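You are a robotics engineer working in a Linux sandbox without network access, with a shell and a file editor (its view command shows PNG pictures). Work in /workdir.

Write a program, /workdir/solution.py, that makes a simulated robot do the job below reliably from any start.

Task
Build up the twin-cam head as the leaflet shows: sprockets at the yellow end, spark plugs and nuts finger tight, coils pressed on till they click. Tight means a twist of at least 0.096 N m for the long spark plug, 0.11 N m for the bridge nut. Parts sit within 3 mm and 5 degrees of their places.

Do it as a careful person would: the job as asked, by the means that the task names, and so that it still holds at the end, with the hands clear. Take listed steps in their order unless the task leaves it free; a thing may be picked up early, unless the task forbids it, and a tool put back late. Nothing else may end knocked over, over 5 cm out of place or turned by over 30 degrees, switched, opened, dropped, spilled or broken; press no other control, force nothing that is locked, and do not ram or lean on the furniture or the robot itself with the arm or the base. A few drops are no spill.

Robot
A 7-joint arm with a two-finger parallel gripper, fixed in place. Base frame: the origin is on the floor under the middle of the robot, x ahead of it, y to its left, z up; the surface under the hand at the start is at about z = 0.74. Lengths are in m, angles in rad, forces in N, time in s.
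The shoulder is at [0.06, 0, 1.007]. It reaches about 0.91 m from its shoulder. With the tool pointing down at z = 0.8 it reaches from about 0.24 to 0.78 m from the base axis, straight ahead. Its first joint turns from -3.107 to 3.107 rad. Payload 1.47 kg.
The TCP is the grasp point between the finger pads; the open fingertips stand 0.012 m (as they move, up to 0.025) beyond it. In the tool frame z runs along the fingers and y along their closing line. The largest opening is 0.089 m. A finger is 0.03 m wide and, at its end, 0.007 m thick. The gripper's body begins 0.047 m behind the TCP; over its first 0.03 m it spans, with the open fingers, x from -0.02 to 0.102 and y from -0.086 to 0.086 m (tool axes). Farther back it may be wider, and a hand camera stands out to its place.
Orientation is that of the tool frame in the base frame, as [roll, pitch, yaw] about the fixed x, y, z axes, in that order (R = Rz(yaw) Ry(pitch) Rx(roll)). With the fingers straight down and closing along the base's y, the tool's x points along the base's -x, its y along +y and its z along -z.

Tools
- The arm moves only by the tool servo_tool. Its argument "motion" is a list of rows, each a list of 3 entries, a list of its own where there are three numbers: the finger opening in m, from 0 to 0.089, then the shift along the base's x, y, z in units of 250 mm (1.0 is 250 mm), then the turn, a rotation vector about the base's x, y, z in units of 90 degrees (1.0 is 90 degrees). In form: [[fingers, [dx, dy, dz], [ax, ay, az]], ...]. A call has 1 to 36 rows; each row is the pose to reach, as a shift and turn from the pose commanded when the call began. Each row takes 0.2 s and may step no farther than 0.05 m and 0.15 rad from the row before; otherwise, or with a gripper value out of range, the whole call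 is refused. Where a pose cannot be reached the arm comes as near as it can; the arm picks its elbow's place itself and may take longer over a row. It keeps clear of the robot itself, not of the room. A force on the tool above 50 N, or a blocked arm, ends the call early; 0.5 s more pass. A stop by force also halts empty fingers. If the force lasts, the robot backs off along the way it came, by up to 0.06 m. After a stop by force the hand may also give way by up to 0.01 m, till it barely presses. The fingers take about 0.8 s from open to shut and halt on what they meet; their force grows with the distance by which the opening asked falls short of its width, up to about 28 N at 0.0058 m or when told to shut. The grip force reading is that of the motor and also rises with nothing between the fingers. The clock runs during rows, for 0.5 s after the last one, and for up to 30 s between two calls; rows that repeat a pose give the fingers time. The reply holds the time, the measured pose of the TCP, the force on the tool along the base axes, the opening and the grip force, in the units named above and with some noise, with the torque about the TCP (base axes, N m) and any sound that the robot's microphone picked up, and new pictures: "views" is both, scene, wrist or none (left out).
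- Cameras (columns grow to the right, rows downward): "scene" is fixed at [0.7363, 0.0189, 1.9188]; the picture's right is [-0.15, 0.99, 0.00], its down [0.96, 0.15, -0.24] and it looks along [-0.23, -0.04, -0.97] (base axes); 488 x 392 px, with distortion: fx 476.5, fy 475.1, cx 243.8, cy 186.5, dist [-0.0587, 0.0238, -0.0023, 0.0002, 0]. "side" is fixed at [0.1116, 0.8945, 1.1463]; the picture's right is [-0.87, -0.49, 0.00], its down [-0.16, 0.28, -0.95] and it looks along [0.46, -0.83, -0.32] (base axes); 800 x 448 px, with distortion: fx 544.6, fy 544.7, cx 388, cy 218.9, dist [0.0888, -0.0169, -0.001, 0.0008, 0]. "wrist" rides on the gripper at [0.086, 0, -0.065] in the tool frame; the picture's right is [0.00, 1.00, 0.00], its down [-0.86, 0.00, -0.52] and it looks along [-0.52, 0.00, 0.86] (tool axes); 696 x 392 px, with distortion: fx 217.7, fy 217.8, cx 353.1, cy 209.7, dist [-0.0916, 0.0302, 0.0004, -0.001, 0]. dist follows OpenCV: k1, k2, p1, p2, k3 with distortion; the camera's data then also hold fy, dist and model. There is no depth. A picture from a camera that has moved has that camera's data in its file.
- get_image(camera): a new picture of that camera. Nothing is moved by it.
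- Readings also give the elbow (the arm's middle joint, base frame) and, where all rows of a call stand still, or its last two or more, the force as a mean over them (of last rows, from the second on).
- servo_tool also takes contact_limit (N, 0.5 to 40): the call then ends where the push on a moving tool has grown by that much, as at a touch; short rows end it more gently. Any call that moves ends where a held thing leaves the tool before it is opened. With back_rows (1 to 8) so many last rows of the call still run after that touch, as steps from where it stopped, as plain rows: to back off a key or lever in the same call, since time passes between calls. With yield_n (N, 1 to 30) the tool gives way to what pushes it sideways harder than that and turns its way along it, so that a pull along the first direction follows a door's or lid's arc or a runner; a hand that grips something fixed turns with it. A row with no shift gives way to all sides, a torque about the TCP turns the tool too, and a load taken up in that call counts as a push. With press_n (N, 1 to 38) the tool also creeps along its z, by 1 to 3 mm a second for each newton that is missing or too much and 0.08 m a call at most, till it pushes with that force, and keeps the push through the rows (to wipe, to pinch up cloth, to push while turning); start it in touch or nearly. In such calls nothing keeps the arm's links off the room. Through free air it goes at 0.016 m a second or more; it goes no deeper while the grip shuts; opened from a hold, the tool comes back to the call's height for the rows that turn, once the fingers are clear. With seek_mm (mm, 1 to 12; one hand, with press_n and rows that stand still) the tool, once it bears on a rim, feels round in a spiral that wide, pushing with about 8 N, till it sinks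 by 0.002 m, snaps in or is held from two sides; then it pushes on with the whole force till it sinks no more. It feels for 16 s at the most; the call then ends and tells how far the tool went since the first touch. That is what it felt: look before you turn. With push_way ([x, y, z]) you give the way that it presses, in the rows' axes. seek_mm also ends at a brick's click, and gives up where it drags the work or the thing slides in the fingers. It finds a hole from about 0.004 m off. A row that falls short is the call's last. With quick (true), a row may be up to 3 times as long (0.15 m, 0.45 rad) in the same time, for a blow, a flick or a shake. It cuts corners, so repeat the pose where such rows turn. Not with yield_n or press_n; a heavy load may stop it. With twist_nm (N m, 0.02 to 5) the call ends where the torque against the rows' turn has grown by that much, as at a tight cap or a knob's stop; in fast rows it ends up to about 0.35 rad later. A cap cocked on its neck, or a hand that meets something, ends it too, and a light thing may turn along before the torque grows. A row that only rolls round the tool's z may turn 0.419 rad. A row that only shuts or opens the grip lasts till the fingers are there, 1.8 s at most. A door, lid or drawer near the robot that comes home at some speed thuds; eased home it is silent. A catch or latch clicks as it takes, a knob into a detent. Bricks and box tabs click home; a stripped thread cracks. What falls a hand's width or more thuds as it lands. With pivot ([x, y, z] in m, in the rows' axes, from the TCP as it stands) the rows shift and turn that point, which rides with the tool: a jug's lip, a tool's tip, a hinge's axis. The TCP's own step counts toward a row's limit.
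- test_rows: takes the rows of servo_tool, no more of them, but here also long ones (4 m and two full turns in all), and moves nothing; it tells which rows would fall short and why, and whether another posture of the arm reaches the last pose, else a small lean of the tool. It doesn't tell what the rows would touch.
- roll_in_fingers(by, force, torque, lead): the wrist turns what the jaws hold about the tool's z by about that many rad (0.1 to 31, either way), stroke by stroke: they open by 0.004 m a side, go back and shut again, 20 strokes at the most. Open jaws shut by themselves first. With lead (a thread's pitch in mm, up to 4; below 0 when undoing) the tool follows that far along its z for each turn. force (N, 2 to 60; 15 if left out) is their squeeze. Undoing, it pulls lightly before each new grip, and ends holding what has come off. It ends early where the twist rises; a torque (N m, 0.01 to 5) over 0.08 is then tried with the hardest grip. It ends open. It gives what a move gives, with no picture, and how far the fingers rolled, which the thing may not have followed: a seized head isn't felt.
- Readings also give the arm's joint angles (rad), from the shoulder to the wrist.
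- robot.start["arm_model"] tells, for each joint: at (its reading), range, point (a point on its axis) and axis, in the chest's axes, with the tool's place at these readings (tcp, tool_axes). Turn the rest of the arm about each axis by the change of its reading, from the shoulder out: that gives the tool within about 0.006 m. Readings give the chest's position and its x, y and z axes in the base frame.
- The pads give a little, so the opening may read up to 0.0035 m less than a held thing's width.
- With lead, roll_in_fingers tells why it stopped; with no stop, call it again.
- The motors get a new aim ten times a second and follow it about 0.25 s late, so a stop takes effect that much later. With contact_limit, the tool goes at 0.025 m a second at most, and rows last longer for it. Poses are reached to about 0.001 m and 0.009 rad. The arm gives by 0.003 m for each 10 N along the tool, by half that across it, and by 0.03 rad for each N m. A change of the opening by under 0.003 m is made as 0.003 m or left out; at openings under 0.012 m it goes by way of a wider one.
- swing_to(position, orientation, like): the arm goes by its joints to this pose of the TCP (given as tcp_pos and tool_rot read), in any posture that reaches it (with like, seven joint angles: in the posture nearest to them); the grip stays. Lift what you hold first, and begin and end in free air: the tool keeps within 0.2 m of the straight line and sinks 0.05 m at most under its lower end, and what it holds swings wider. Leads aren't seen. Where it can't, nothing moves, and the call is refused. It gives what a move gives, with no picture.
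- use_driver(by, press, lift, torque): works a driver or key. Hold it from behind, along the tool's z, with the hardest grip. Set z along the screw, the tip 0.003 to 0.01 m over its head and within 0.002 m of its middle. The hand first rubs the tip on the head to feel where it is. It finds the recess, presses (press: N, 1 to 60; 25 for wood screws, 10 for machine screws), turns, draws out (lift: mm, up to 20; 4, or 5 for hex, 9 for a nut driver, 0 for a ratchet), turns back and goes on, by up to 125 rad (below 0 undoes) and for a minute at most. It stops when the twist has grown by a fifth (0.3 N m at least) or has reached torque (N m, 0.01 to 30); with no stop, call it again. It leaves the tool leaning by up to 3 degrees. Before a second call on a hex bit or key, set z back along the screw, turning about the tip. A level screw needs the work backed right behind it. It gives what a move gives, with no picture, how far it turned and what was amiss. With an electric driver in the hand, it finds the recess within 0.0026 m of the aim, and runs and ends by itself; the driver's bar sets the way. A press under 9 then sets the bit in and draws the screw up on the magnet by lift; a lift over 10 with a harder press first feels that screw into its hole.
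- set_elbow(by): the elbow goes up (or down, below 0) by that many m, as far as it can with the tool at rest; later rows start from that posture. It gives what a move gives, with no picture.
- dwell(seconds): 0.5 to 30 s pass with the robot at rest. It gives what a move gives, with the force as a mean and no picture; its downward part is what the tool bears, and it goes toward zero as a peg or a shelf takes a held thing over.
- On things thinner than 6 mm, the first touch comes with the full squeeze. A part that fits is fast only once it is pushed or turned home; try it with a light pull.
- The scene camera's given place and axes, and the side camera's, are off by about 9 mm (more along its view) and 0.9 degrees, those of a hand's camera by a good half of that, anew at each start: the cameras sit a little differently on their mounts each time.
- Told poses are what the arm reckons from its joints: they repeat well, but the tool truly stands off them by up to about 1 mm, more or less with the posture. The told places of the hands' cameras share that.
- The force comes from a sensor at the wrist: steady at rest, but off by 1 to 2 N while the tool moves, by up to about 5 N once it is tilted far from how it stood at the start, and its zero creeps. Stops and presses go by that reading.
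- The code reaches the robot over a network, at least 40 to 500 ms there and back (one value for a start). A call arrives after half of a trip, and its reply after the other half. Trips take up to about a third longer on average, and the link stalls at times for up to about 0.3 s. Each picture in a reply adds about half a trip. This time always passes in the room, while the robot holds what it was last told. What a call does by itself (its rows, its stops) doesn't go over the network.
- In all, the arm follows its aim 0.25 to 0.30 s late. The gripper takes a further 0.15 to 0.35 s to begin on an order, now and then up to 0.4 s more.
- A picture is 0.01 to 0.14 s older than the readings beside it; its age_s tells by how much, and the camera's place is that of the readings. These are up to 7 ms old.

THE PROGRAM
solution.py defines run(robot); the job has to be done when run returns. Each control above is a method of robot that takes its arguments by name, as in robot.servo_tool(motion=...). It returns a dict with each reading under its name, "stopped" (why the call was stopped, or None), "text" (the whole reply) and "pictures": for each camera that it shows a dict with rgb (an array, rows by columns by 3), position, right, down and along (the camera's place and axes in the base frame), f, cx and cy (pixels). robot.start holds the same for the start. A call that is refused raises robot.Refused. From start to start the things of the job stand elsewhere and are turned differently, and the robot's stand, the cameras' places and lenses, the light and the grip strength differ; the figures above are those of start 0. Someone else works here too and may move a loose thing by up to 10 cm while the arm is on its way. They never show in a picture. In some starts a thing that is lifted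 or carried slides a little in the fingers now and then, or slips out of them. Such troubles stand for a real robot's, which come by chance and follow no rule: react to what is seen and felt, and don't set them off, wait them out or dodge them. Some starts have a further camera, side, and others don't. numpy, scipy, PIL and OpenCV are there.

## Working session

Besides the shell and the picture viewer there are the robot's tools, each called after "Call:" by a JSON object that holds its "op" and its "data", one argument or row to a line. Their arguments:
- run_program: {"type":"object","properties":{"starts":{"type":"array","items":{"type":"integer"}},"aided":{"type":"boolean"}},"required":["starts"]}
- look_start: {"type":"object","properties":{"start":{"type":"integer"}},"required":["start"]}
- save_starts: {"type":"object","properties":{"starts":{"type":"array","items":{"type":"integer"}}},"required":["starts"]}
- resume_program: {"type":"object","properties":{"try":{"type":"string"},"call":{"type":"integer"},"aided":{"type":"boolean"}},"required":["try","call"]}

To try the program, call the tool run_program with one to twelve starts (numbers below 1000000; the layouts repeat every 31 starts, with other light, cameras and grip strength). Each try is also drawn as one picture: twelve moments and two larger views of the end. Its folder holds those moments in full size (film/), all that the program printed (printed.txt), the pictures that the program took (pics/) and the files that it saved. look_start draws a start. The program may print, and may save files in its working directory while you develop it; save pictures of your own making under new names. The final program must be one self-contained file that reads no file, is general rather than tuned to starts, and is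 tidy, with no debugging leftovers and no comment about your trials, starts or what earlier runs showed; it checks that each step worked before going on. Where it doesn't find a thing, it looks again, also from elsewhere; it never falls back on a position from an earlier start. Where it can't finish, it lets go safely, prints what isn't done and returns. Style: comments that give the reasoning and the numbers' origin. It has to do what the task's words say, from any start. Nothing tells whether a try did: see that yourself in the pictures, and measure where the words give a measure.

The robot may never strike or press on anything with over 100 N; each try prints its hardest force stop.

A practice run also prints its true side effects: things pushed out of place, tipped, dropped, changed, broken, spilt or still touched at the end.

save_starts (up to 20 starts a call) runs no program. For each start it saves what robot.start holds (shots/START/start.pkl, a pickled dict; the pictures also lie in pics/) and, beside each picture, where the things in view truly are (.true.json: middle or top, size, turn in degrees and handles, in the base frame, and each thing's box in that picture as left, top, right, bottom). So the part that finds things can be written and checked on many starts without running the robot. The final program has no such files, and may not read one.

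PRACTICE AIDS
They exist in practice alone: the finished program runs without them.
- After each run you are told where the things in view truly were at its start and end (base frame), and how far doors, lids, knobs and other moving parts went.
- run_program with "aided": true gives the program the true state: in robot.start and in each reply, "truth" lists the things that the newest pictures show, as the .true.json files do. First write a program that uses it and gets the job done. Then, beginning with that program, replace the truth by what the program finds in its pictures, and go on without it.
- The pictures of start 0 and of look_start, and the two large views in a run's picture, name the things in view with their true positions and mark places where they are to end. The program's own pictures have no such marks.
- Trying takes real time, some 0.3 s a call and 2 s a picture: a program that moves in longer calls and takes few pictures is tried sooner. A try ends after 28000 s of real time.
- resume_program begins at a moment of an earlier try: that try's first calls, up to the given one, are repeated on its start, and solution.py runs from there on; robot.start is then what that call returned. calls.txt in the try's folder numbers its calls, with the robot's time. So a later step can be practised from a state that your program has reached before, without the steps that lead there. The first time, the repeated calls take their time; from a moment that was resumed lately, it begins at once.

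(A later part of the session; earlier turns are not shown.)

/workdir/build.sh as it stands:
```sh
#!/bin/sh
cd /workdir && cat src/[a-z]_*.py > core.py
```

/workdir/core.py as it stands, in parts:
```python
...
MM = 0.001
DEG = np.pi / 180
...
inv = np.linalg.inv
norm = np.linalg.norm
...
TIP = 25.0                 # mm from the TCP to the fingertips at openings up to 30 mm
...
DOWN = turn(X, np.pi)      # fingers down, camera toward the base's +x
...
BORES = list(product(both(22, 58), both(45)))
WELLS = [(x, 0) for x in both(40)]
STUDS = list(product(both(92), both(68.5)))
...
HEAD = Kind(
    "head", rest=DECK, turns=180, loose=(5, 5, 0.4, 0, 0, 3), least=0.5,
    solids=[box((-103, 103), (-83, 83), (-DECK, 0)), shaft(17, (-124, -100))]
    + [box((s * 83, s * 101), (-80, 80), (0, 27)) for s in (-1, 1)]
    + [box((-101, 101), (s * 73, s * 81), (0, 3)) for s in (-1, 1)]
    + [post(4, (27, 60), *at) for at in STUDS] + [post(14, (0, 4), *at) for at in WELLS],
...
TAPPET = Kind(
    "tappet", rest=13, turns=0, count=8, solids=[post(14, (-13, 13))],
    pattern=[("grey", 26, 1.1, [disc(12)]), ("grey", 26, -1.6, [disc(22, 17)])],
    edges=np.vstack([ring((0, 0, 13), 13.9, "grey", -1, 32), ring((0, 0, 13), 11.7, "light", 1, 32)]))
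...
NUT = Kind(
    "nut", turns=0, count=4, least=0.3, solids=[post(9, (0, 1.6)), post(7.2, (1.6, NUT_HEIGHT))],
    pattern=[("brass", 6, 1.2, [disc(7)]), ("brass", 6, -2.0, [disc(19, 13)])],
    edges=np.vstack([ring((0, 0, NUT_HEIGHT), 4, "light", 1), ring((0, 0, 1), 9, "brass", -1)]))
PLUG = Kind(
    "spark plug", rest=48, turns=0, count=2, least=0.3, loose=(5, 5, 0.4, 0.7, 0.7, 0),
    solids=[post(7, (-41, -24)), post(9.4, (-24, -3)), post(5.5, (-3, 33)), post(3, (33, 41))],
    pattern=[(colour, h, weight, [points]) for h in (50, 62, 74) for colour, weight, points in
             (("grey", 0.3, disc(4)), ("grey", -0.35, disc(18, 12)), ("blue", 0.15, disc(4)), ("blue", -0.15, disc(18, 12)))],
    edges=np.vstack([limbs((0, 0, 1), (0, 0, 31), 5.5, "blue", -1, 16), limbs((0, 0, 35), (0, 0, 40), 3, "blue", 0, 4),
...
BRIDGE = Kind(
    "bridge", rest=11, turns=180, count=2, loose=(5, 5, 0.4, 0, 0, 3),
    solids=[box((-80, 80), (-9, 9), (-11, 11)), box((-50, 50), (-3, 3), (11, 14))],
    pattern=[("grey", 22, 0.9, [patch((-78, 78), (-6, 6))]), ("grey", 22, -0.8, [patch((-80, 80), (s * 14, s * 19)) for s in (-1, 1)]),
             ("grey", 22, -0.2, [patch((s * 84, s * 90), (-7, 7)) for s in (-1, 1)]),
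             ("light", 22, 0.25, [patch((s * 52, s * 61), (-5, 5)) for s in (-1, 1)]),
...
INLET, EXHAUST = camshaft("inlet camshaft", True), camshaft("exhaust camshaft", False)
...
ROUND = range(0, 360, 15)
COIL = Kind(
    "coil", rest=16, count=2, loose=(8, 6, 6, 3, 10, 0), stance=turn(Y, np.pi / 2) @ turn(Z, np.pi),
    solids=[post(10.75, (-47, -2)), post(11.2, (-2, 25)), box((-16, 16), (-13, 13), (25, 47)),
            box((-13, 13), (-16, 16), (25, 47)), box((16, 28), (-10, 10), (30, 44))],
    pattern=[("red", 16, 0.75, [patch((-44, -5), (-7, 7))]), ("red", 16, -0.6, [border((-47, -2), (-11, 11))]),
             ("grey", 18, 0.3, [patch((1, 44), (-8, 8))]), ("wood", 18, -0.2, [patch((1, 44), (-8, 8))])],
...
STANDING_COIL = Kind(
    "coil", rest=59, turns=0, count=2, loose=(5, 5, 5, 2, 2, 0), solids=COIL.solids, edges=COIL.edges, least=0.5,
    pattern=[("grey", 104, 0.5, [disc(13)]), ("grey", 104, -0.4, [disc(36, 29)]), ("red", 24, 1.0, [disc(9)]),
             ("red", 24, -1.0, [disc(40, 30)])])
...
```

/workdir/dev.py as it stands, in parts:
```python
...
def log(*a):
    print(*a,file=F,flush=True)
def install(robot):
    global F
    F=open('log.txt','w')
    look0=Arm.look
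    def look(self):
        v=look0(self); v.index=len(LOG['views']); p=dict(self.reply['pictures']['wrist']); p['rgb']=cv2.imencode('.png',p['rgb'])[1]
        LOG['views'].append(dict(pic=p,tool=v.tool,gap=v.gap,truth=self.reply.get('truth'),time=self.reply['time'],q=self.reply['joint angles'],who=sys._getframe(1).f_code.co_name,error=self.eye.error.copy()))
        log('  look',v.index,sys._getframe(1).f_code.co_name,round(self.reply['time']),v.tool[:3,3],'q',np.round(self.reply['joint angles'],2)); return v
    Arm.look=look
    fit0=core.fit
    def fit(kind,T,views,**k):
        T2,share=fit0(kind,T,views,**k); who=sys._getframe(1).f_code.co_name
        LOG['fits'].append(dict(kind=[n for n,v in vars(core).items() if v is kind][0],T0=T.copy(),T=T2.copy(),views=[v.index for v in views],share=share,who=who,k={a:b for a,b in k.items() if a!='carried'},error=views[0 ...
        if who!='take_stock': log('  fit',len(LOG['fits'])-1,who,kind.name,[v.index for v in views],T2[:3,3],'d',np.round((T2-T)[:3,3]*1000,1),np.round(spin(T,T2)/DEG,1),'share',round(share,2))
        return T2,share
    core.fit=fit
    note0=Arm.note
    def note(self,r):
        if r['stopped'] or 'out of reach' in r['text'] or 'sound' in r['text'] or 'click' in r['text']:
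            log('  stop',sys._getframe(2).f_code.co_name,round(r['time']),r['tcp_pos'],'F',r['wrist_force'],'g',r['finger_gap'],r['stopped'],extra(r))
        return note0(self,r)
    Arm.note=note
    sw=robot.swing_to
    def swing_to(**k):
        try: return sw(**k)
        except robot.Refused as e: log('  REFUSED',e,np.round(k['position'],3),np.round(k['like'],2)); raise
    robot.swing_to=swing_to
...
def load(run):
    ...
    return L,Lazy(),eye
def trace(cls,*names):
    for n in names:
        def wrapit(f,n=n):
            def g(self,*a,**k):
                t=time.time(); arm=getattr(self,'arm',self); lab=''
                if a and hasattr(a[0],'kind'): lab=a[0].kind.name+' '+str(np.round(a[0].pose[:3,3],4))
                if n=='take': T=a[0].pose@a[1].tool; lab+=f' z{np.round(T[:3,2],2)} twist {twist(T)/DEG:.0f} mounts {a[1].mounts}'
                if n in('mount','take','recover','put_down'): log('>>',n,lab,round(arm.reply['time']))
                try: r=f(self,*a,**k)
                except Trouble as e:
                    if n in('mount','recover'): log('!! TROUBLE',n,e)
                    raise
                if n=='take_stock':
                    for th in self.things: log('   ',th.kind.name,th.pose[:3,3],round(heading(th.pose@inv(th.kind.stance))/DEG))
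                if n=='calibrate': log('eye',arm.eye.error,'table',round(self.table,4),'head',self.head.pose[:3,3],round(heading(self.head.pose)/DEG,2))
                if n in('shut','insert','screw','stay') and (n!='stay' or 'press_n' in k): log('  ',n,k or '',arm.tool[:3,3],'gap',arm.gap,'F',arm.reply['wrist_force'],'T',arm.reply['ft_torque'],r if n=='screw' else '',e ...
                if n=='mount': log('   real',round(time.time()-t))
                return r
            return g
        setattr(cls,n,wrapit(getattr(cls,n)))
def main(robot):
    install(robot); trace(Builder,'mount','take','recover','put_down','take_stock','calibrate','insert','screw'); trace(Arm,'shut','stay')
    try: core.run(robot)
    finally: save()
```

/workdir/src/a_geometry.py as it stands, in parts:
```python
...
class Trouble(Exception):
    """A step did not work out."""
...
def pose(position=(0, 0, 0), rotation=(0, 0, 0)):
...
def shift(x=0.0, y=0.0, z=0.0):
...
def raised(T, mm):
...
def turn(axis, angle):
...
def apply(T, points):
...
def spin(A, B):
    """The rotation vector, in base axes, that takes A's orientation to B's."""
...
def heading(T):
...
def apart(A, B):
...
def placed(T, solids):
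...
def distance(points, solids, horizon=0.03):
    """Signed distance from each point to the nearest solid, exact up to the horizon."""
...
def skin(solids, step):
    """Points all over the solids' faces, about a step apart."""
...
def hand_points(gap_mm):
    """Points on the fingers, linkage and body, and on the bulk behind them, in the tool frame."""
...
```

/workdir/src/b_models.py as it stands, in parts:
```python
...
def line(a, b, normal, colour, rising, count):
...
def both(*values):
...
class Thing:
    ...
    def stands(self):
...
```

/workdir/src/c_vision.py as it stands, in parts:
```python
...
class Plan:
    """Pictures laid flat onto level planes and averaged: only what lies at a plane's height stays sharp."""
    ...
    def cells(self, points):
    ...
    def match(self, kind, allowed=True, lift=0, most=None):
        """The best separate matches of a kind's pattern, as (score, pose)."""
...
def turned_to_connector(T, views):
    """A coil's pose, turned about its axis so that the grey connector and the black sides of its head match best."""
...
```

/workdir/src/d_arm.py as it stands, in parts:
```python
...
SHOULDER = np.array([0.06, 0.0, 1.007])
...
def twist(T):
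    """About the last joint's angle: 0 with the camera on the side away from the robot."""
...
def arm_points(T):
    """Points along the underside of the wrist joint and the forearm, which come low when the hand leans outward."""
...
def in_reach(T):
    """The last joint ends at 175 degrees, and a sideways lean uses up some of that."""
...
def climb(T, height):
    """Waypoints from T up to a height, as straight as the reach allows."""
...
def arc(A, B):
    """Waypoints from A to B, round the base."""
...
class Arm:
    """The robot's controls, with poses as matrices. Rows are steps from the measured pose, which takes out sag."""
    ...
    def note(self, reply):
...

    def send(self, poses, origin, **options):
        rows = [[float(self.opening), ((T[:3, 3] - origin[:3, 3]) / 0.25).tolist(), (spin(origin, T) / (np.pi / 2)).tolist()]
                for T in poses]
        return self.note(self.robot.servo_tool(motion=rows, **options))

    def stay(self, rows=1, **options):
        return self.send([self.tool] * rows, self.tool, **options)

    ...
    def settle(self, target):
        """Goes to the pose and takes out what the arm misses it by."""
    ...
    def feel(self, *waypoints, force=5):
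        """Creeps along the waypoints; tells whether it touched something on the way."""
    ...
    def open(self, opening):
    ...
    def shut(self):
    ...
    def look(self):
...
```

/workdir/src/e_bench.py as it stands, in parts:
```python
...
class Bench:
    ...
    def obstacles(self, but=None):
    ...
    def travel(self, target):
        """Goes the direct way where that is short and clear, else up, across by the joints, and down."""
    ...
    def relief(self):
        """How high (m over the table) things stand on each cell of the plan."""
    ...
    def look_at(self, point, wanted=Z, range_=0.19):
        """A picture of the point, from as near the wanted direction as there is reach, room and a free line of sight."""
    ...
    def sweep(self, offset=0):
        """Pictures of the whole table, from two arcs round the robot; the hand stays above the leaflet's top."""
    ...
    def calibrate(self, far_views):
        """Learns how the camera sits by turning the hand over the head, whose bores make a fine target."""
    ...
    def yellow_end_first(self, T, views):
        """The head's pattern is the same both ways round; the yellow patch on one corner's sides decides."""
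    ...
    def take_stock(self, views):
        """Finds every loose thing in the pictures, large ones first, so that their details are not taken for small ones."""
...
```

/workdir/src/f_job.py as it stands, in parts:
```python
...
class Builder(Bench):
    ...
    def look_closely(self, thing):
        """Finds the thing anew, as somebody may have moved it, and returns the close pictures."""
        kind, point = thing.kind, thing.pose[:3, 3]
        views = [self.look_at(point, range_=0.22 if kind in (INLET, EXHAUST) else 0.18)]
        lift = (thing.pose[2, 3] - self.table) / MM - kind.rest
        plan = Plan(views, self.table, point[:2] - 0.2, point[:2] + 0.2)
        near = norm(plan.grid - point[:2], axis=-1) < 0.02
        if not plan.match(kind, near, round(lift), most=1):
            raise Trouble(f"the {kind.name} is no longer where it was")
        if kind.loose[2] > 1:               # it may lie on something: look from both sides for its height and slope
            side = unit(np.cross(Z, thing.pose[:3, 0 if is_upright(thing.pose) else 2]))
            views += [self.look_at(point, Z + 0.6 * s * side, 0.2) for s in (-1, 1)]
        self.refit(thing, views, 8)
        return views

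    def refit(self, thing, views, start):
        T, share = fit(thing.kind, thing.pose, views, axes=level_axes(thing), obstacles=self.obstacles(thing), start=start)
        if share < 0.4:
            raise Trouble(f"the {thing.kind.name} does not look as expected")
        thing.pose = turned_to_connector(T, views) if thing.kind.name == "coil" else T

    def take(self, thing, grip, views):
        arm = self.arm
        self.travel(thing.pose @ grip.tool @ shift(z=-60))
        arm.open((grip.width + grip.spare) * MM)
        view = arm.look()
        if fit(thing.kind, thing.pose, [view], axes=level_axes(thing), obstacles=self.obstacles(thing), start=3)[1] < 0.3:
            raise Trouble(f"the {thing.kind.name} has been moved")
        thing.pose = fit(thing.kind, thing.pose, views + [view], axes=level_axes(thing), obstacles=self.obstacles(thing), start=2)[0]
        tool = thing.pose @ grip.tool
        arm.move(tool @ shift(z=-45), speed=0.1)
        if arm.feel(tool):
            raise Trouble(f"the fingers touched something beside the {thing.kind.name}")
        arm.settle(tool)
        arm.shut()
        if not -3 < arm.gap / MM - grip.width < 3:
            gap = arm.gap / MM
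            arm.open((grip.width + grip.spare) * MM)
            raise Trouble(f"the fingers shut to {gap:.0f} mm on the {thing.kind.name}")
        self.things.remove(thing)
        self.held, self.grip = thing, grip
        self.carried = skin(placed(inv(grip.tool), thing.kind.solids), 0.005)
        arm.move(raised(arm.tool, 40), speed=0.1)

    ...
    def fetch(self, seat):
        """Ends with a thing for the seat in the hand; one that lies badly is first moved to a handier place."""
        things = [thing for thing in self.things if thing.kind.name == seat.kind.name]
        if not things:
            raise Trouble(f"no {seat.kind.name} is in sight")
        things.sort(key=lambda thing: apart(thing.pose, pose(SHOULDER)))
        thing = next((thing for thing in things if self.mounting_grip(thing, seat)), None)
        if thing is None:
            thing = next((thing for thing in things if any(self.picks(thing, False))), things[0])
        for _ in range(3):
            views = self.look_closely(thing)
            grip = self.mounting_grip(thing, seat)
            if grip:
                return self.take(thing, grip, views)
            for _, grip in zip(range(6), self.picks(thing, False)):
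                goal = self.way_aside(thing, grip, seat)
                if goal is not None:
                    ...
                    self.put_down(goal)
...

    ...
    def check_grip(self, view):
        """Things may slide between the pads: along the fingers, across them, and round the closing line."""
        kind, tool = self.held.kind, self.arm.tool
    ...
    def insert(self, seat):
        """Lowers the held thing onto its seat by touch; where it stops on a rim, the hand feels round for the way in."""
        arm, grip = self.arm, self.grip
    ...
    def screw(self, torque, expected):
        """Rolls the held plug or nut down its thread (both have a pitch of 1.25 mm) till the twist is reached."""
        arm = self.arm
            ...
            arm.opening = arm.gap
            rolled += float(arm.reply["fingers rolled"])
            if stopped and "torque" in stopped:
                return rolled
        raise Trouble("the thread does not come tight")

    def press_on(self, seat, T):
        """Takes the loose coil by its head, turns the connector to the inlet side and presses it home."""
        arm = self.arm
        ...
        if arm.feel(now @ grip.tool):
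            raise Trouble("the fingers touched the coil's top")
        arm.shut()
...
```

```bash
cd /workdir && cp src/f_job.py v/f_job_old.py && cat > src/f_grips.py <<'EOF'


# ---------------------------------------------------------------- grips and seats

@dataclass
class Grip:
    tool: np.ndarray        # in the thing's frame
    width: float            # mm between the pads
    spare: float            # mm by which the fingers stand wider on their way down
    cost: float
    mounts: bool            # fit to mount the thing with; the others only serve to turn it or lay it handier


def grips_for(thing):
    """The ways to hold a thing. Leaning the hand reaches farther or clears a neighbour, and so costs a little."""
    level = inv(thing.pose) @ thing.level
    right_way_up = level[2, 2] > 0.9

    def family(point, width, yaws, pitches=(0,), rolls=(0,), depth=0, off=0, spare=10, cost=0.0, mounts=False, frame=level):
        """The fingertips' middle comes to the point, then goes on by depth, and by off toward the camera's side."""
        return [Grip(frame @ shift(*point) @ turn(Z, yaw * DEG) @ DOWN @ turn(X, roll * DEG) @ shift(z=depth)
                     @ turn(Y, pitch * DEG) @ shift(x=off, z=-TIP), width, spare,
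                     cost + abs(pitch - pitches[0]) / 30 + abs(roll) / 20, mounts)
                for yaw, pitch, roll in product(yaws, pitches, rolls)]

    part, ends, leans = thing.part, (0, 180), (0, 15, -15, 30, -30)
    if part is TAPPET and thing.stands:     # 12 mm of it stay above the deck
        return (family((0, 0, 3), 28, ROUND, mounts=right_way_up) + family((0, 0, 1), 28, ROUND, leans + (45,))
                + family((0, 0, 6), 28, ROUND, spare=6, cost=3))
    if part is TAPPET:
        return family((0, 0, 0), 28, ends, leans + (45,), leans, depth=4)
    if part is NUT and thing.stands:        # by its flats; to turn it over, near the fingers' corner that ends lowest
        flats = range(0, 360, 60)
        return (family((0, 0, -1), 13, flats, mounts=right_way_up) + family((0, 0, -1), 14, ROUND, cost=2, mounts=right_way_up)
                + family((0, 0, -3), 13 if right_way_up else 16, ROUND, (0, 15, 30, 45), off=10, cost=0.5)
                + family((0, 0, -3), 13 if right_way_up else 16, ROUND, (-15, -30), off=-10, cost=1))
    if part is NUT:
        return [grip for off, pitches in ((10, (0, 15, 30)), (-10, (0, -15)), (0, (0,)))
                for grip in family((0, 0, -4), 16, ends, pitches, (0, 10, -10), off=off)]
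    if part is PLUG and thing.stands:       # by the ceramic
        return (family((0, 0, 1), 11, ROUND, spare=12, mounts=True)
                + family((0, 0, 6), 11, ROUND, leans[1:], spare=12, cost=2, mounts=True))
    if part is BRIDGE:
        on_side = abs(level[2, 2]) < 0.5
        middle, width = (1.5 * level[2, 1], 25) if on_side else (0, 18)
        return ([grip for x in (0, -20, 20) for grip in
                 family((x, middle, -1), width, ends, (0, 15, -15, 30), cost=abs(x) / 30, mounts=right_way_up)]
                + [grip for x in (0, -25, 25, -45, 45) for grip in
                   family((x, middle, 1), width, ends, leans, (0, 8, -8, 15, -15), cost=abs(x) / 30)])
    if part in (INLET, EXHAUST):
        # By the shaft between the middle lobes, where the fingers just fit as long as they stand square to it.
        # To lean along the shaft they take it across the lobes at its centre of mass, which lies toward the sprocket.
        return (family((0, 0, 0), 18.4, ends, rolls=range(-30, 31, 10), depth=8, spare=34, mounts=True)
                + family((40 if part is INLET else 22, 3.5, 0), 37, ends, leans + (38, -38, 45, -45), (0, 12, -12),
                         depth=8, spare=20, cost=0.7, frame=pose()))
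    if thing.stands:                        # a coil: by the flats of its head
        return family((0, 0, 29), 32, ends, leans, spare=12, mounts=True)
    # A lying coil or plug is taken with the hand leaning over its top end, so that it leans as much once the thing stands.
    width, places, depth, middle = (21.5, (-20, -14, -27), -1, 5) if part is COIL else (11, (6, 10), -6, 12)
    return ([grip for x in places for grip in family((x, 0, 0), width, (180,), (46, 38, 54), leans, depth=depth, spare=12,
                                                     cost=abs(x - places[0]) / 20, mounts=True)]
            + [grip for x in (0, 12, -15, -30)[:4 if part is COIL else 2] for grip in
               family((middle + x, 0, 0), width, ends, leans + (45,), leans, depth=4, spare=12, cost=abs(x) / 30)])


@dataclass(eq=False)
class Seat:
    """A place on the head. turns are the yaws that are as good as any other; entry is how far (mm) the thing
    sinks from the first touch it can make; release is by how many mm the fingers open to leave it."""
    part: Kind
    pose: np.ndarray
    turns: tuple
    entry: float
    release: float


# Heights over the deck follow from the sizes: the plug as it stands on its thread, the nut on the stud's tip,
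# the coil as it hangs loose on the plug.
SEATS = ([Seat(PLUG, shift(*at, 33), ROUND, 38, 8) for at in WELLS]
         + [Seat(TAPPET, shift(*at, -1), ROUND, 14, 7) for at in BORES]
         + [Seat(INLET, shift(0, -45, 27), (0,), 14, 8), Seat(EXHAUST, shift(0, 45, 27), (0,), 14, 8)]
         + [Seat(BRIDGE, shift(x, 0, 38.5) @ turn(Z, np.pi / 2), (0, 180), 33, 6) for x in both(92)]
         + [Seat(NUT, shift(*at, 63.2), ROUND, 3, 8) for at in STUDS]
         + [Seat(COIL, shift(*at, 96) @ turn(Z, -np.pi / 2), ROUND, 20, 12) for at in WELLS])


class Planner(Bench):
    """Chooses grips and places for which there is reach and room."""

    def room(self, tool, gap, solids, back=0):
        """The hand's least distance from the solids, at the pose and back along its axis, and how crowded it is."""
        points = np.vstack([apply(tool, np.vstack(hand_points(round(gap)))), arm_points(tool)])
        if points[:, 2].min() < self.table + 0.001:
            return -1, 0
        points = np.vstack([points - tool[:3, 2] * mm * MM for mm in np.linspace(0, back, 1 + back // 20)])
        gaps = distance(points[points[:, 2] < self.table + 0.3], solids, 0.012)
        return gaps.min(), np.sqrt(np.sum((1 - gaps / 0.012) ** 4)) / 4

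    def ranked(self, options, solids, least, back=0):
        """Of (cost, tool pose, gap in mm, anything), the last items of those in reach that leave room: the handiest first."""
        queue = [(cost + 0.15 * abs(twist(tool)), i, False) for i, (cost, tool, _, _) in enumerate(options)
                 if in_reach(tool) and in_reach(raised(tool, 40)) and in_reach(tool @ shift(z=-60))]
        heapq.heapify(queue)
        while queue:
            cost, i, is_checked = heapq.heappop(queue)
            if is_checked:
                yield options[i][3]
                continue
            gap, crowding = self.room(*options[i][1:3], solids, back)
            if gap >= least * MM:
                heapq.heappush(queue, (cost + crowding, i, True))

    def picks(self, thing, grips, least=1.0):
        options = [(grip.cost, thing.pose @ grip.tool, grip.width + grip.spare, grip) for grip in grips]
        return self.ranked(options, self.obstacles(thing) + thing.solids, least, back=60)

    def way_onto(self, seat, grip):
        """The best of the seat's equal poses for a thing held in this grip, in the head's frame."""
        poses = [seat.pose @ turn(Z, angle * DEG) for angle in seat.turns]
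        options = [(0.1 * norm(spin(T, seat.pose)), self.head.pose @ T @ grip.tool, grip.width + seat.release, T) for T in poses]
        options = [option for option in options if in_reach(raised(option[1], seat.entry + 12))]
        return next(self.ranked(options, self.obstacles(), -2.5, back=40), None)

    def mounting_grip(self, thing, seat):
        grips = [grip for grip in grips_for(thing) if grip.mounts]
        return next((grip for grip in self.picks(thing, grips) if self.way_onto(seat, grip) is not None), None)

    def righting(self, thing, grip, up=Z):
        """How to hold the thing for setting it down: its pose over the table, and the angle still missing to upright.

        It is turned about the closing line (a bridge or camshaft about its length) as far as the hand can lean before
        it meets the table. What is left within about 35 degrees of a rest falls the remaining way by itself."""
        part = thing.part
        T = inv(thing.level) @ thing.pose
        hinge = X if part in (INLET, EXHAUST, BRIDGE) else T[:3, :3] @ grip.tool[:3, 1]
        slope = turn(Y, -6 * DEG * (part in (INLET, EXHAUST)))      # it rests on the sprocket and the far journal
        points = skin(thing.kind.solids, 0.006)
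        hand = apply(grip.tool, np.vstack(hand_points(round(grip.width + grip.spare))))
        options = []
        for angle in [0] if part in (PLUG, COIL) else range(-100, 101, 4):
            turned = slope @ turn(hinge, angle * DEG) @ T
            lowest = apply(turned, points)[:, 2].min()
            fall = max(lowest - apply(turned, hand)[:, 2].min() + 0.0015, 0)
            missing = 0 if part in (PLUG, COIL) else np.arccos(np.clip((inv(slope) @ turned)[2, :3] @ up, -1, 1))
            if fall < (0.035 if part is BRIDGE else 0.003) and (turned @ grip.tool)[2, 2] < -0.48:
                options.append((missing, raised(turned, (fall - lowest) / MM)))
        return min(options, key=lambda option: option[0], default=(np.pi, None))[::-1]

    def way_aside(self, thing, grip, seat=None, up=Z):
        """Where to put a thing down: on open mat, clear of all else, and if upright so that it can be taken to the seat."""
        held, missing = self.righting(thing, grip, up)
        if held is None:
            return None
        solids, points = self.obstacles(thing), skin(thing.kind.solids, 0.012)
        inside = cv2.distanceTransform(self.mat.astype(np.uint8), cv2.DIST_L2, 3) * Plan.CELL
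        spots = [pose((SHOULDER * (1, 1, 0)) + self.table * Z, Z * angle * DEG) @ shift(x=radius)
                 for radius in range(340, 661, 40) for angle in range(-64, 65, 4)]
        spots.sort(key=lambda T: apart(T, thing.pose) + 2 * abs(apart(T, pose(SHOULDER)) - 0.58))
        facing = heading(held @ grip.tool @ DOWN)
        for margin, spot, yaw in product((0.06, 0.03), spots, (0, 45, -45, 90, -90, 135, -135)):
            goal = spot @ turn(Z, yaw * DEG - facing) @ held
            at = apply(goal, points)
            if (inside[self.plan.cells(at)].min() > margin and distance(at * (1, 1, 0) + self.table * Z, solids, 0.07).min() > margin
                    and any(self.ranked([(0, goal @ grip.tool, grip.width + grip.spare, True)], solids, 8, back=60))
                    and (seat is None or missing > 0.1 or self.mounting_grip(Thing(thing.kind, goal), seat))):
                return goal
        return None

    def moving_grip(self, thing, seat, up=Z):
        """A grip to turn the thing upright with or to lay it handier, and the place for that."""
        grips = [replace(grip, cost=grip.cost + self.righting(thing, grip, up)[1] / (10 * DEG))
                 for _, grip in zip(range(40), self.picks(thing, grips_for(thing)))]
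        for _, grip in zip(range(4), self.picks(thing, grips)):
            goal = self.way_aside(thing, grip, seat, up)
            if goal is not None:
                return grip, goal
        raise Trouble(f"there is no way to take the {thing.kind.name}")
EOF
rm src/f_job.py; cat > src/g_job.py <<'EOF'


# ---------------------------------------------------------------- the job

class Builder(Planner):
    def __init__(self, arm):
        super().__init__(arm)
        self.held = self.grip = None

    def look_closely(self, thing):
        """Finds the thing anew, as somebody may have moved it, and returns the close pictures."""
        kind, point = thing.kind, thing.pose[:3, 3]
        views = [self.look_at(point, range_=0.22 if kind in (INLET, EXHAUST) else 0.18)]
        lift = (thing.pose[2, 3] - self.table) / MM - kind.rest
        plan = Plan(views, self.table, point[:2] - 0.2, point[:2] + 0.2)
        near = norm(plan.grid - point[:2], axis=-1) < 0.02
        if not plan.match(kind, near, round(lift), most=1):
            raise Trouble(f"the {kind.name} is no longer where it was")
        if kind.loose[2] > 1:               # it may lie on something: look from both sides for its height and slope
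            views += [self.look_at(point, Z + 0.6 * s * thing.level[:3, 1], 0.2) for s in (-1, 1)]
        self.refit(thing, views, 8)
        return views

    def refit(self, thing, views, start):
        T, share = fit(thing.kind, thing.pose, views, axes=thing.level, obstacles=self.obstacles(thing), start=start)
        if share < 0.4:
            raise Trouble(f"the {thing.kind.name} does not look as expected")
        thing.pose = turned_to_connector(T, views) if thing.part is COIL else T

    def take(self, thing, grip, views):
        arm = self.arm
        self.travel(thing.pose @ grip.tool @ shift(z=-60))
        arm.open((grip.width + grip.spare) * MM)
        if views:
            view = arm.look()
            if fit(thing.kind, thing.pose, [view], axes=thing.level, obstacles=self.obstacles(thing), start=3)[1] < 0.3:
                raise Trouble(f"the {thing.kind.name} has been moved")
            thing.pose = fit(thing.kind, thing.pose, views + [view], axes=thing.level, obstacles=self.obstacles(thing), start=2)[0]
        tool = thing.pose @ grip.tool
        arm.move(tool @ shift(z=-45), speed=0.1)
        if arm.feel(tool):
            raise Trouble(f"the fingers touched something beside the {thing.kind.name}")
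        arm.settle(tool)
        arm.shut()
        if not -3 < arm.gap / MM - grip.width < 3:
            gap = arm.gap / MM
            arm.open((grip.width + grip.spare) * MM)
            raise Trouble(f"the fingers shut to {gap:.0f} mm on the {thing.kind.name}")
        self.things.remove(thing)
        self.hold(thing, grip)

    def hold(self, thing, grip):
        self.held, self.grip = thing, grip
        self.carried = skin(placed(inv(grip.tool), thing.kind.solids), 0.005)

    def let_go(self, by):
        self.arm.open(self.arm.gap + by * MM)
        self.held = self.carried = None

    def back_off(self, by=70):
        self.arm.move(self.arm.tool @ shift(z=-30), climb(self.arm.tool @ shift(z=-30), self.arm.tool[2, 3] + by * MM)[-1], speed=0.12)

    def put_down(self, goal):
        arm, thing, grip = self.arm, self.held, self.grip
        self.carry(raised(goal @ grip.tool, 12))
        arm.feel(raised(goal @ grip.tool, -4), force=4)
        thing.pose = arm.tool @ inv(grip.tool)
        self.let_go(grip.spare)
        self.things.append(thing)
        self.back_off()

    def fetch(self, seat):
        """Ends with a thing for the seat in the hand; one that lies badly is first moved to a handier place."""
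        things = [thing for thing in self.things if thing.part is seat.part]
        if not things:
            raise Trouble(f"no {seat.part.name} is in sight")
        things.sort(key=lambda thing: apart(thing.pose, self.head.pose @ seat.pose))
        thing = next((thing for thing in things if self.mounting_grip(thing, seat)), None)
        if thing is None:
            thing = next((thing for thing in things if any(self.picks(thing, grips_for(thing)))), things[0])
        for _ in range(5):
            views = self.look_closely(thing)
            grip = self.mounting_grip(thing, seat)
            if grip:
                return self.take(thing, grip, views)
            grip, goal = self.moving_grip(thing, seat)
            self.take(thing, grip, views)
            self.put_down(goal)
        raise Trouble(f"the {thing.kind.name} does not come to lie well")

    def check_head(self):
        view = self.look_at(self.head.pose[:3, 3], range_=0.24)
        T, share = fit(HEAD, self.head.pose, [view], loose=(2, 2, 0.3, 0, 0, 1), obstacles=self.obstacles(), start=3)
        return view

    def check_grip(self, view):
        """Things may slide between the pads: along the fingers, across them, and round the closing line."""
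        kind, tool = self.held.kind, self.arm.tool
        T, share = fit(kind, tool @ inv(self.grip.tool), [view], loose=(2, 0.5, 2, 0, 3, 0), axes=tool @ shift(z=TIP - 8), start=5)

    def insert(self, seat):
        """Lowers the held thing onto its seat by touch; where it stops on a rim, the hand feels round for the way in."""
        arm = self.arm
        T = self.way_onto(seat, self.grip)
        self.check_grip(self.carry(raised(self.head.pose @ T @ self.grip.tool, seat.entry + 10)))
        goal = self.head.pose @ T @ self.grip.tool
        arm.move(raised(goal, seat.entry + 6), speed=0.08)
        arm.feel(raised(goal, seat.entry + 3), raised(goal, -5))
        if arm.tool[2, 3] - goal[2, 3] > 0.002:
            arm.stay(2, press_n=8, seek_mm=4, push_way=[0, 0, -1])
            arm.feel(raised(arm.tool, -5 - (arm.tool[2, 3] - goal[2, 3]) / MM))
        height = (arm.tool[2, 3] - goal[2, 3]) / MM
        if height > 2.5:
            arm.move(raised(goal, seat.entry + 20), speed=0.08)
            raise Trouble(f"the {seat.part.name} stops {height:.0f} mm short of its seat")
        return T

    def free_sector(self, centre, gap):
        """Where a stroke can begin (as a twist) and how long it can be, in sixths of a turn for the sake of a nut's flats."""
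        twists = np.arange(-152, 153, 4) * DEG
        solids = self.obstacles()
        clear = [self.room(centre @ turn(Z, a - twist(centre)), gap, solids)[0] > -0.0005 for a in twists]
        runs = twists[np.flatnonzero(np.diff(np.r_[0, clear, 0])).reshape(-1, 2) - (0, 1)]
        if not len(runs):
            raise Trouble("there is no room to turn the fingers")
        low, high = max(runs, key=lambda run: run[1] - run[0] - abs(run.mean()) / 100)
        return low, high

    def screw(self, torque, expected):
        """Rolls the held plug or nut down its thread (both have a pitch of 1.25 mm) till the twist is reached."""
        arm, gap = self.arm, self.grip.width + 6
        self.held = self.carried = None
        arm.holding = False
        top, rolled = arm.tool.copy(), 0.0

        def at(angle, rolled):
            return raised(top, -rolled * 1.25 / (2 * np.pi)) @ turn(Z, angle - twist(top))

        while rolled < 1.5 * expected:
            low, high = self.free_sector(at(0, rolled + 5), gap)
            now = twist(arm.tool)
            first = low + (now - low) % (np.pi / 3)
            if high - first < 0.7:
                first = low
            stroke = min(high - first, 5.3)
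            back = [at(a, rolled) for a in np.linspace(now, first, int(abs(now - first) / 0.4) + 2)[1:]]
            if rolled + stroke < expected - 2.5:
                ahead = [at(first + a, rolled + a) for a in np.linspace(0, stroke, int(stroke / 0.4) + 2)[1:]]
                poses = [arm.tool] + back + back[-1:] * 2 + ahead + ahead[-1:]
                openings = [gap * MM] * (len(back) + 2) + [0] * (len(ahead) + 2)
                stopped = arm.send(poses, arm.tool, openings, quick=True)
                rolled += stroke
            else:
                arm.send([arm.tool] + back + back[-1:], arm.tool, [gap * MM] * (len(back) + 2), quick=True)
                stopped = arm.note(arm.robot.roll_in_fingers(by=float(stroke if stroke < 2.7 else 12), lead=1.25, torque=torque))
                arm.opening = arm.gap
                rolled += float(arm.reply["fingers rolled"])
                if stopped and "torque" in stopped:
                    return rolled
        raise Trouble("the thread does not come tight")

    def press_on(self, seat, T):
        """Takes the loose coil by its head, turns the connector to the inlet side and presses it home."""
        arm = self.arm
        coil = Thing(STANDING_COIL, self.head.pose @ T)
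        point = apply(coil.pose, 0.03 * Z)
        views = [self.look_at(point, self.head.pose[:3, :3] @ way, 0.17) for way in ((0, -0.7, 1), (0.6, 0.5, 1), (-0.6, 0.5, 1))]
        coil.pose = turned_to_connector(fit(COIL, coil.pose, views, loose=(2, 2, 10, 2, 2, 0), obstacles=self.obstacles(), start=8)[0], views)
        goal = self.head.pose @ seat.pose
        goal[2, 3] = coil.pose[2, 3]
        now = goal @ turn(Z, heading(coil.pose) - heading(goal))
        grip = min(grips_for(coil), key=lambda grip: 9 * grip.cost + max(abs(twist(P @ grip.tool)) for P in (now, goal)))
        self.travel(raised(now @ grip.tool, 45))
        arm.open((grip.width + 16) * MM)
        arm.look()
        if arm.feel(now @ grip.tool):
            raise Trouble("the fingers touched the coil's top")
        arm.shut()
        arm.move(*arc(arm.tool, goal @ grip.tool))
        arm.look()
        for force in (10, 20, 30, 38):
            arm.stay(10, press_n=force)
            arm.look()
        self.let_go(12)
        return inv(self.head.pose) @ arm.tool @ inv(grip.tool)

    def mount(self, seat):
        self.fetch(seat)
        T = self.insert(seat)
        part = seat.part
        if part is PLUG:
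            self.screw(0.15, 24.8)
            T = raised(T, -5)
        elif part is NUT:
            self.screw(0.17, 37.5)
            T = raised(T, -7.5)
        else:
            self.let_go(seat.release)
        self.back_off()
        if part is COIL:
            self.mounted.append(Thing(part, T))
            T = self.press_on(seat, T)
            self.mounted.pop()
            self.back_off()
        self.mounted.append(Thing(part, T))
        view = self.check_head()
        fit(part, self.head.pose @ T, [view], loose=(1, 1, 1, 0, 0, 0), obstacles=self.obstacles(), start=4)

    def recover(self):
        if self.held and self.arm.holding:
            self.put_down(self.way_aside(self.held, self.grip))
        self.held = self.carried = None
        self.arm.move(*climb(self.arm.tool, self.table + 0.29))
        self.take_stock(self.sweep())

    def survey(self):
        views = self.sweep()
        self.calibrate(views)
        self.take_stock(views)


def run(robot):
    builder = Builder(Arm(robot))
    builder.survey()
    for seat in SEATS:
        for attempt in range(3):
            try:
                builder.mount(seat)
                break
            except Trouble as trouble:
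                print(f"{seat.part.name}: {trouble}")
                builder.recover()
        else:
            return
EOF
python - <<'EOF'
p='/workdir/src/d_arm.py'; s=open(p).read()
old=s[s.index("    def send(self"):s.index("    def stay(self")]
new='''    def send(self, poses, origin, openings=None, **options):
        openings = openings or [self.opening] * len(poses)
        rows = [[float(opening), ((T[:3, 3] - origin[:3, 3]) / 0.25).tolist(), (spin(origin, T) / (np.pi / 2)).tolist()]
                for opening, T in zip(openings, poses)]
        self.opening = openings[-1]
        return self.note(self.robot.servo_tool(motion=rows, **options))

'''
s=s.replace(old,new); open(p,'w').write(s)
p='/workdir/dev.py'; s=open(p).read()
s=s.replace("look0=Arm.look","look0=Arm.view").replace("Arm.look=look","Arm.view=look")
s=s.replace("who=sys._getframe(1).f_code.co_name,error","who=caller(),error").replace("log('  look',v.index,sys._getframe(1).f_code.co_name","log('  look',v.index,caller()")
s=s.replace("def install(robot):","""def caller():
    f=sys._getframe(2)
    while f.f_code.co_name in('look','move','g','look_at','<listcomp>','travel'): f=f.f_back
    return f.f_code.co_name
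def install(robot):""")
s=s.replace("if a and hasattr(a[0],'kind'): lab=a[0].kind.name+' '","if a and hasattr(a[0],'part'): lab=a[0].part.name+' '")
s=s.replace("'sound' in r['text'] or 'click' in r['text']","'heard' in r['text']")
s=s.replace("def main(robot):","def main(robot,job=None):").replace("try: core.run(robot)","try: (job or core.run)(robot)")
s=s.replace("""def trace(cls""","""def offline(run,views=range(10)):
    L,V,eye=load(run)
    class FakeArm: pass
    a=FakeArm(); a.eye=eye; a.gap=.089; a.tool=V[0].tool; b=Builder(a)
    T=[f for f in L['fits'] if f['who']=='calibrate'][-1]['T']; b.table=T[2,3]-.08
    b.head=Thing(HEAD,b.yellow_end_first(T,[V[i] for i in range(10)]))
    if views: b.take_stock([V[i] for i in views])
    return b,L,V
def trace(cls""")
open(p,'w').write(s)
EOF
./build.sh; cat > t2.py <<'EOF'
from dev import *
b,L,V=offline('014_start0')
class A:
    def __init__(s,a): s.__dict__=a.__dict__; s.path=[]
    def move(s,*w,**k): s.path+=list(w); s.tool=w[-1]
b.arm=A(b.arm)
im=np.dstack([np.clip(b.relief()*2000,0,255)+40*b.mat]*3).clip(0,255).astype(np.uint8)
def carry(th,g,goal):
    b.arm.tool=th.pose@g.tool; b.arm.gap=g.width*MM; b.arm.path=[]; b.hold(th,g); b.things.remove(th); t=time.time(); b.carry(goal); b.things.append(th)
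    P=np.array([apply(T,b.carried.mean(0)) for T in b.arm.path]); low=[round((apply(T,b.carried)[:,2].min()-b.table)*1000) for T in b.arm.path]
    cv2.polylines(im,[np.c_[b.plan.cells(P)][:,::-1].astype(np.int32)],False,tuple(int(c) for c in np.random.randint(80,255,3)))
    print('   carry',round(time.time()-t,1),low); b.carried=None
for seat in SEATS:
    ths=[th for th in b.things if th.part is seat.part]; th=ths[0]; t=time.time()
    g=b.mounting_grip(th,seat); s=''
    if not g:
        g,goal=b.moving_grip(th,seat); print('  aside',goal[:3,3],round(time.time()-t,1)); carry(th,g,raised(goal@g.tool,12)); th.pose=goal; g=b.mounting_grip(th,seat)
    T=th.pose@g.tool; W=b.way_onto(seat,g)
    print(th.kind.name,th.pose[:3,3],'z',np.round(T[:3,2],2),round(twist(T)/DEG),round(twist(b.head.pose@W@g.tool)/DEG),round(time.time()-t,1))
    carry(th,g,raised(b.head.pose@W@g.tool,seat.entry+10))
    b.things.remove(th); b.mounted.append(Thing(seat.part,raised(seat.pose,{PLUG:-5,NUT:-8,COIL:-15}.get(seat.part,0))))
cv2.imwrite('v/a.png',cv2.resize(im[60:460,130:780],None,fx=2,fy=2,interpolation=cv2.INTER_NEAREST))
EOF
python t2.py
```

```text
spark plug [ 0.4611 -0.2139  0.7888] z [ 0.   -0.01 -1.  ] 2 -1 0.3
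   carry 0.4 [7, 47, 60, 60, 60, 60, 55, 55, 55, 77, 97, 97, 98, 120, 120, 120]
spark plug [ 0.4494 -0.2728  0.7887] z [ 0.  0. -1.] -5 5 0.2
   carry 0.4 [7, 38, 38, 38, 38, 14, 31, 76, 121, 121, 121, 121, 121, 120]
tappet [0.5206 0.4365 0.7537] z [ 0. -0. -1.] -2 12 0.5
   carry 0.4 [0, 14, 14, 14, 14, 14, 14, 14, 26, 26, 39, 39, 39, 39, 39, 66, 66, 66, 66, 75, 97, 97, 97, 97, 90]
tappet [0.5952 0.4201 0.7538] z [ 0. -0. -1.] -7 -3 0.6
   carry 0.4 [0, 14, 14, 30, 30, 30, 30, 30, 30, 30, 30, 30, 30, 30, 30, 30, 30, 30, 60, 105, 105, 105, 100, 97, 90]
  aside [0.4772 0.4029 0.7538] 0.9
   carry 0.4 [0, 14, 14, 14, 14, 14, 22, 23, 23, 23, 14, 14, 14, 12]
tappet [0.4772 0.4029 0.7538] z [ 0. -0. -1.] 0 51 1.9
   carry 0.4 [0, 14, 14, 14, 14, 14, 26, 26, 36, 39, 39, 39, 39, 66, 66, 66, 66, 86, 86, 86, 97, 97, 97, 97, 90]
  aside [0.4772 0.4029 0.7538] 1.2
   carry 0.4 [0, 30, 30, 30, 30, 30, 30, 30, 30, 30, 30, 18, 14, 14, 12]
tappet [0.4772 0.4029 0.7538] z [ 0. -0. -1.] 0 -7 2.1
   carry 0.4 [0, 14, 14, 14, 26, 26, 30, 30, 30, 30, 30, 30, 30, 30, 30, 30, 30, 30, 33, 49, 94, 97, 97, 97, 97, 90]
tappet [0.5331 0.2551 0.7539] z [ 0. -0. -1.] -2 76 0.6
   carry 0.4 [0, 14, 14, 14, 15, 23, 39, 39, 39, 39, 39, 66, 66, 66, 105, 133, 133, 133, 121, 90]
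  aside [0.4772 0.4029 0.7538] 1.6
   carry 0.4 [0, 35, 35, 35, 30, 30, 30, 30, 30, 30, 14, 14, 14, 14, 14, 14, 14, 12]
tappet [0.4772 0.4029 0.7538] z [ 0. -0. -1.] 0 106 2.6
   carry 0.4 [0, 14, 14, 14, 14, 15, 15, 15, 14, 30, 36, 36, 36, 66, 66, 88, 133, 133, 133, 105, 106, 121, 121, 90]
tappet [ 0.3993 -0.0138  0.7538] z [-0. -0. -1.] 43 92 0.6
   carry 0.4 [0, 18, 18, 33, 66, 66, 76, 97, 121, 121, 121, 121, 90]
tappet [ 0.695  -0.0377  0.7535] z [ 0. -0. -1.] -3 64 1.0
   carry 0.4 [0, 19, 19, 29, 73, 86, 86, 97, 105, 138, 138, 138, 138, 138, 121, 90]
inlet camshaft [ 0.6134 -0.3121  0.7841] z [ 0. -0. -1.] 61 84 0.1
   carry 0.4 [8, 48, 57, 57, 57, 97, 97, 138, 139, 139, 139, 138, 136, 136, 133, 96]
exhaust camshaft [ 0.7035 -0.3118  0.7848] z [ 0.17 -0.   -0.98] 64 85 0.1
   carry 0.4 [9, 49, 57, 57, 57, 57, 57, 50, 95, 95, 95, 95, 125, 134, 134, 134, 96]
bridge [0.4764 0.1946 0.7521] z [-0. -0. -1.] 35 5 0.1
   carry 0.4 [0, 30, 30, 30, 30, 30, 70, 109, 154, 154, 154, 150]
bridge [0.4368 0.1221 0.7521] z [ 0.  0. -1.] -146 -16 0.2
   carry 0.4 [0, 40, 80, 109, 109, 154, 154, 154, 154, 154, 130, 130, 97, 92, 72, 97, 130, 135, 136, 136, 139, 163, 163, 163, 163, 163, 156, 156, 150]
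nut [0.3476 0.4029 0.7468] z [ 0. -0. -1.] -6 5 0.1
   carry 0.4 [0, 14, 14, 14, 14, 14, 21, 21, 21, 21, 21, 21, 21, 32, 77, 77, 104, 149, 154, 154, 150]
nut [0.3626 0.2021 0.7468] z [ 0. -0. -1.] -26 4 0.1
   carry 0.4 [0, 14, 14, 14, 14, 14, 14, 14, 14, 30, 44, 89, 104, 149, 154, 154, 150]
nut [0.5121 0.3236 0.7469] z [ 0. -0. -1.] -24 27 0.1
   carry 0.4 [0, 14, 14, 14, 14, 14, 14, 14, 14, 14, 14, 35, 78, 78, 78, 78, 78, 67, 77, 79, 104, 149, 154, 154, 150]
nut [0.4252 0.2922 0.7468] z [ 0. -0. -1.] -21 16 0.2
   carry 0.4 [0, 14, 14, 14, 14, 14, 14, 14, 30, 30, 53, 98, 101, 138, 138, 138, 93, 48, 41, 86, 104, 149, 154, 154, 150]
  aside [0.4802 0.1871 0.7568] 1.3
   carry 0.4 [-3, 25, 25, 53, 53, 54, 38, 38, 67, 70, 69, 69, 68, 66, 43, 69, 69, 69, 57, 14, 14, 14, 14, 14, 14, 14, 12]
coil [0.4802 0.1871 0.7568] z [ 0.29 -0.66 -0.69] 90 -51 1.8
   carry 0.4 [0, 15, 15, 14, 14, 14, 14, 15, 26, 31, 31, 31, 31, 30, 28, 57, 65, 90, 134, 142, 144, 147, 147, 147, 147, 147, 146, 154, 162, 162, 163, 163, 164, 159]
coil [ 0.423  -0.446   0.7622] z [ 0.23 -0.44 -0.87] 10 50 0.1
   carry 0.4 [-2, 38, 43, 43, 41, 16, 15, 15, 15, 23, 55, 54, 53, 24, 24, 24, 36, 81, 114, 149, 150, 161, 163, 165, 159]
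```

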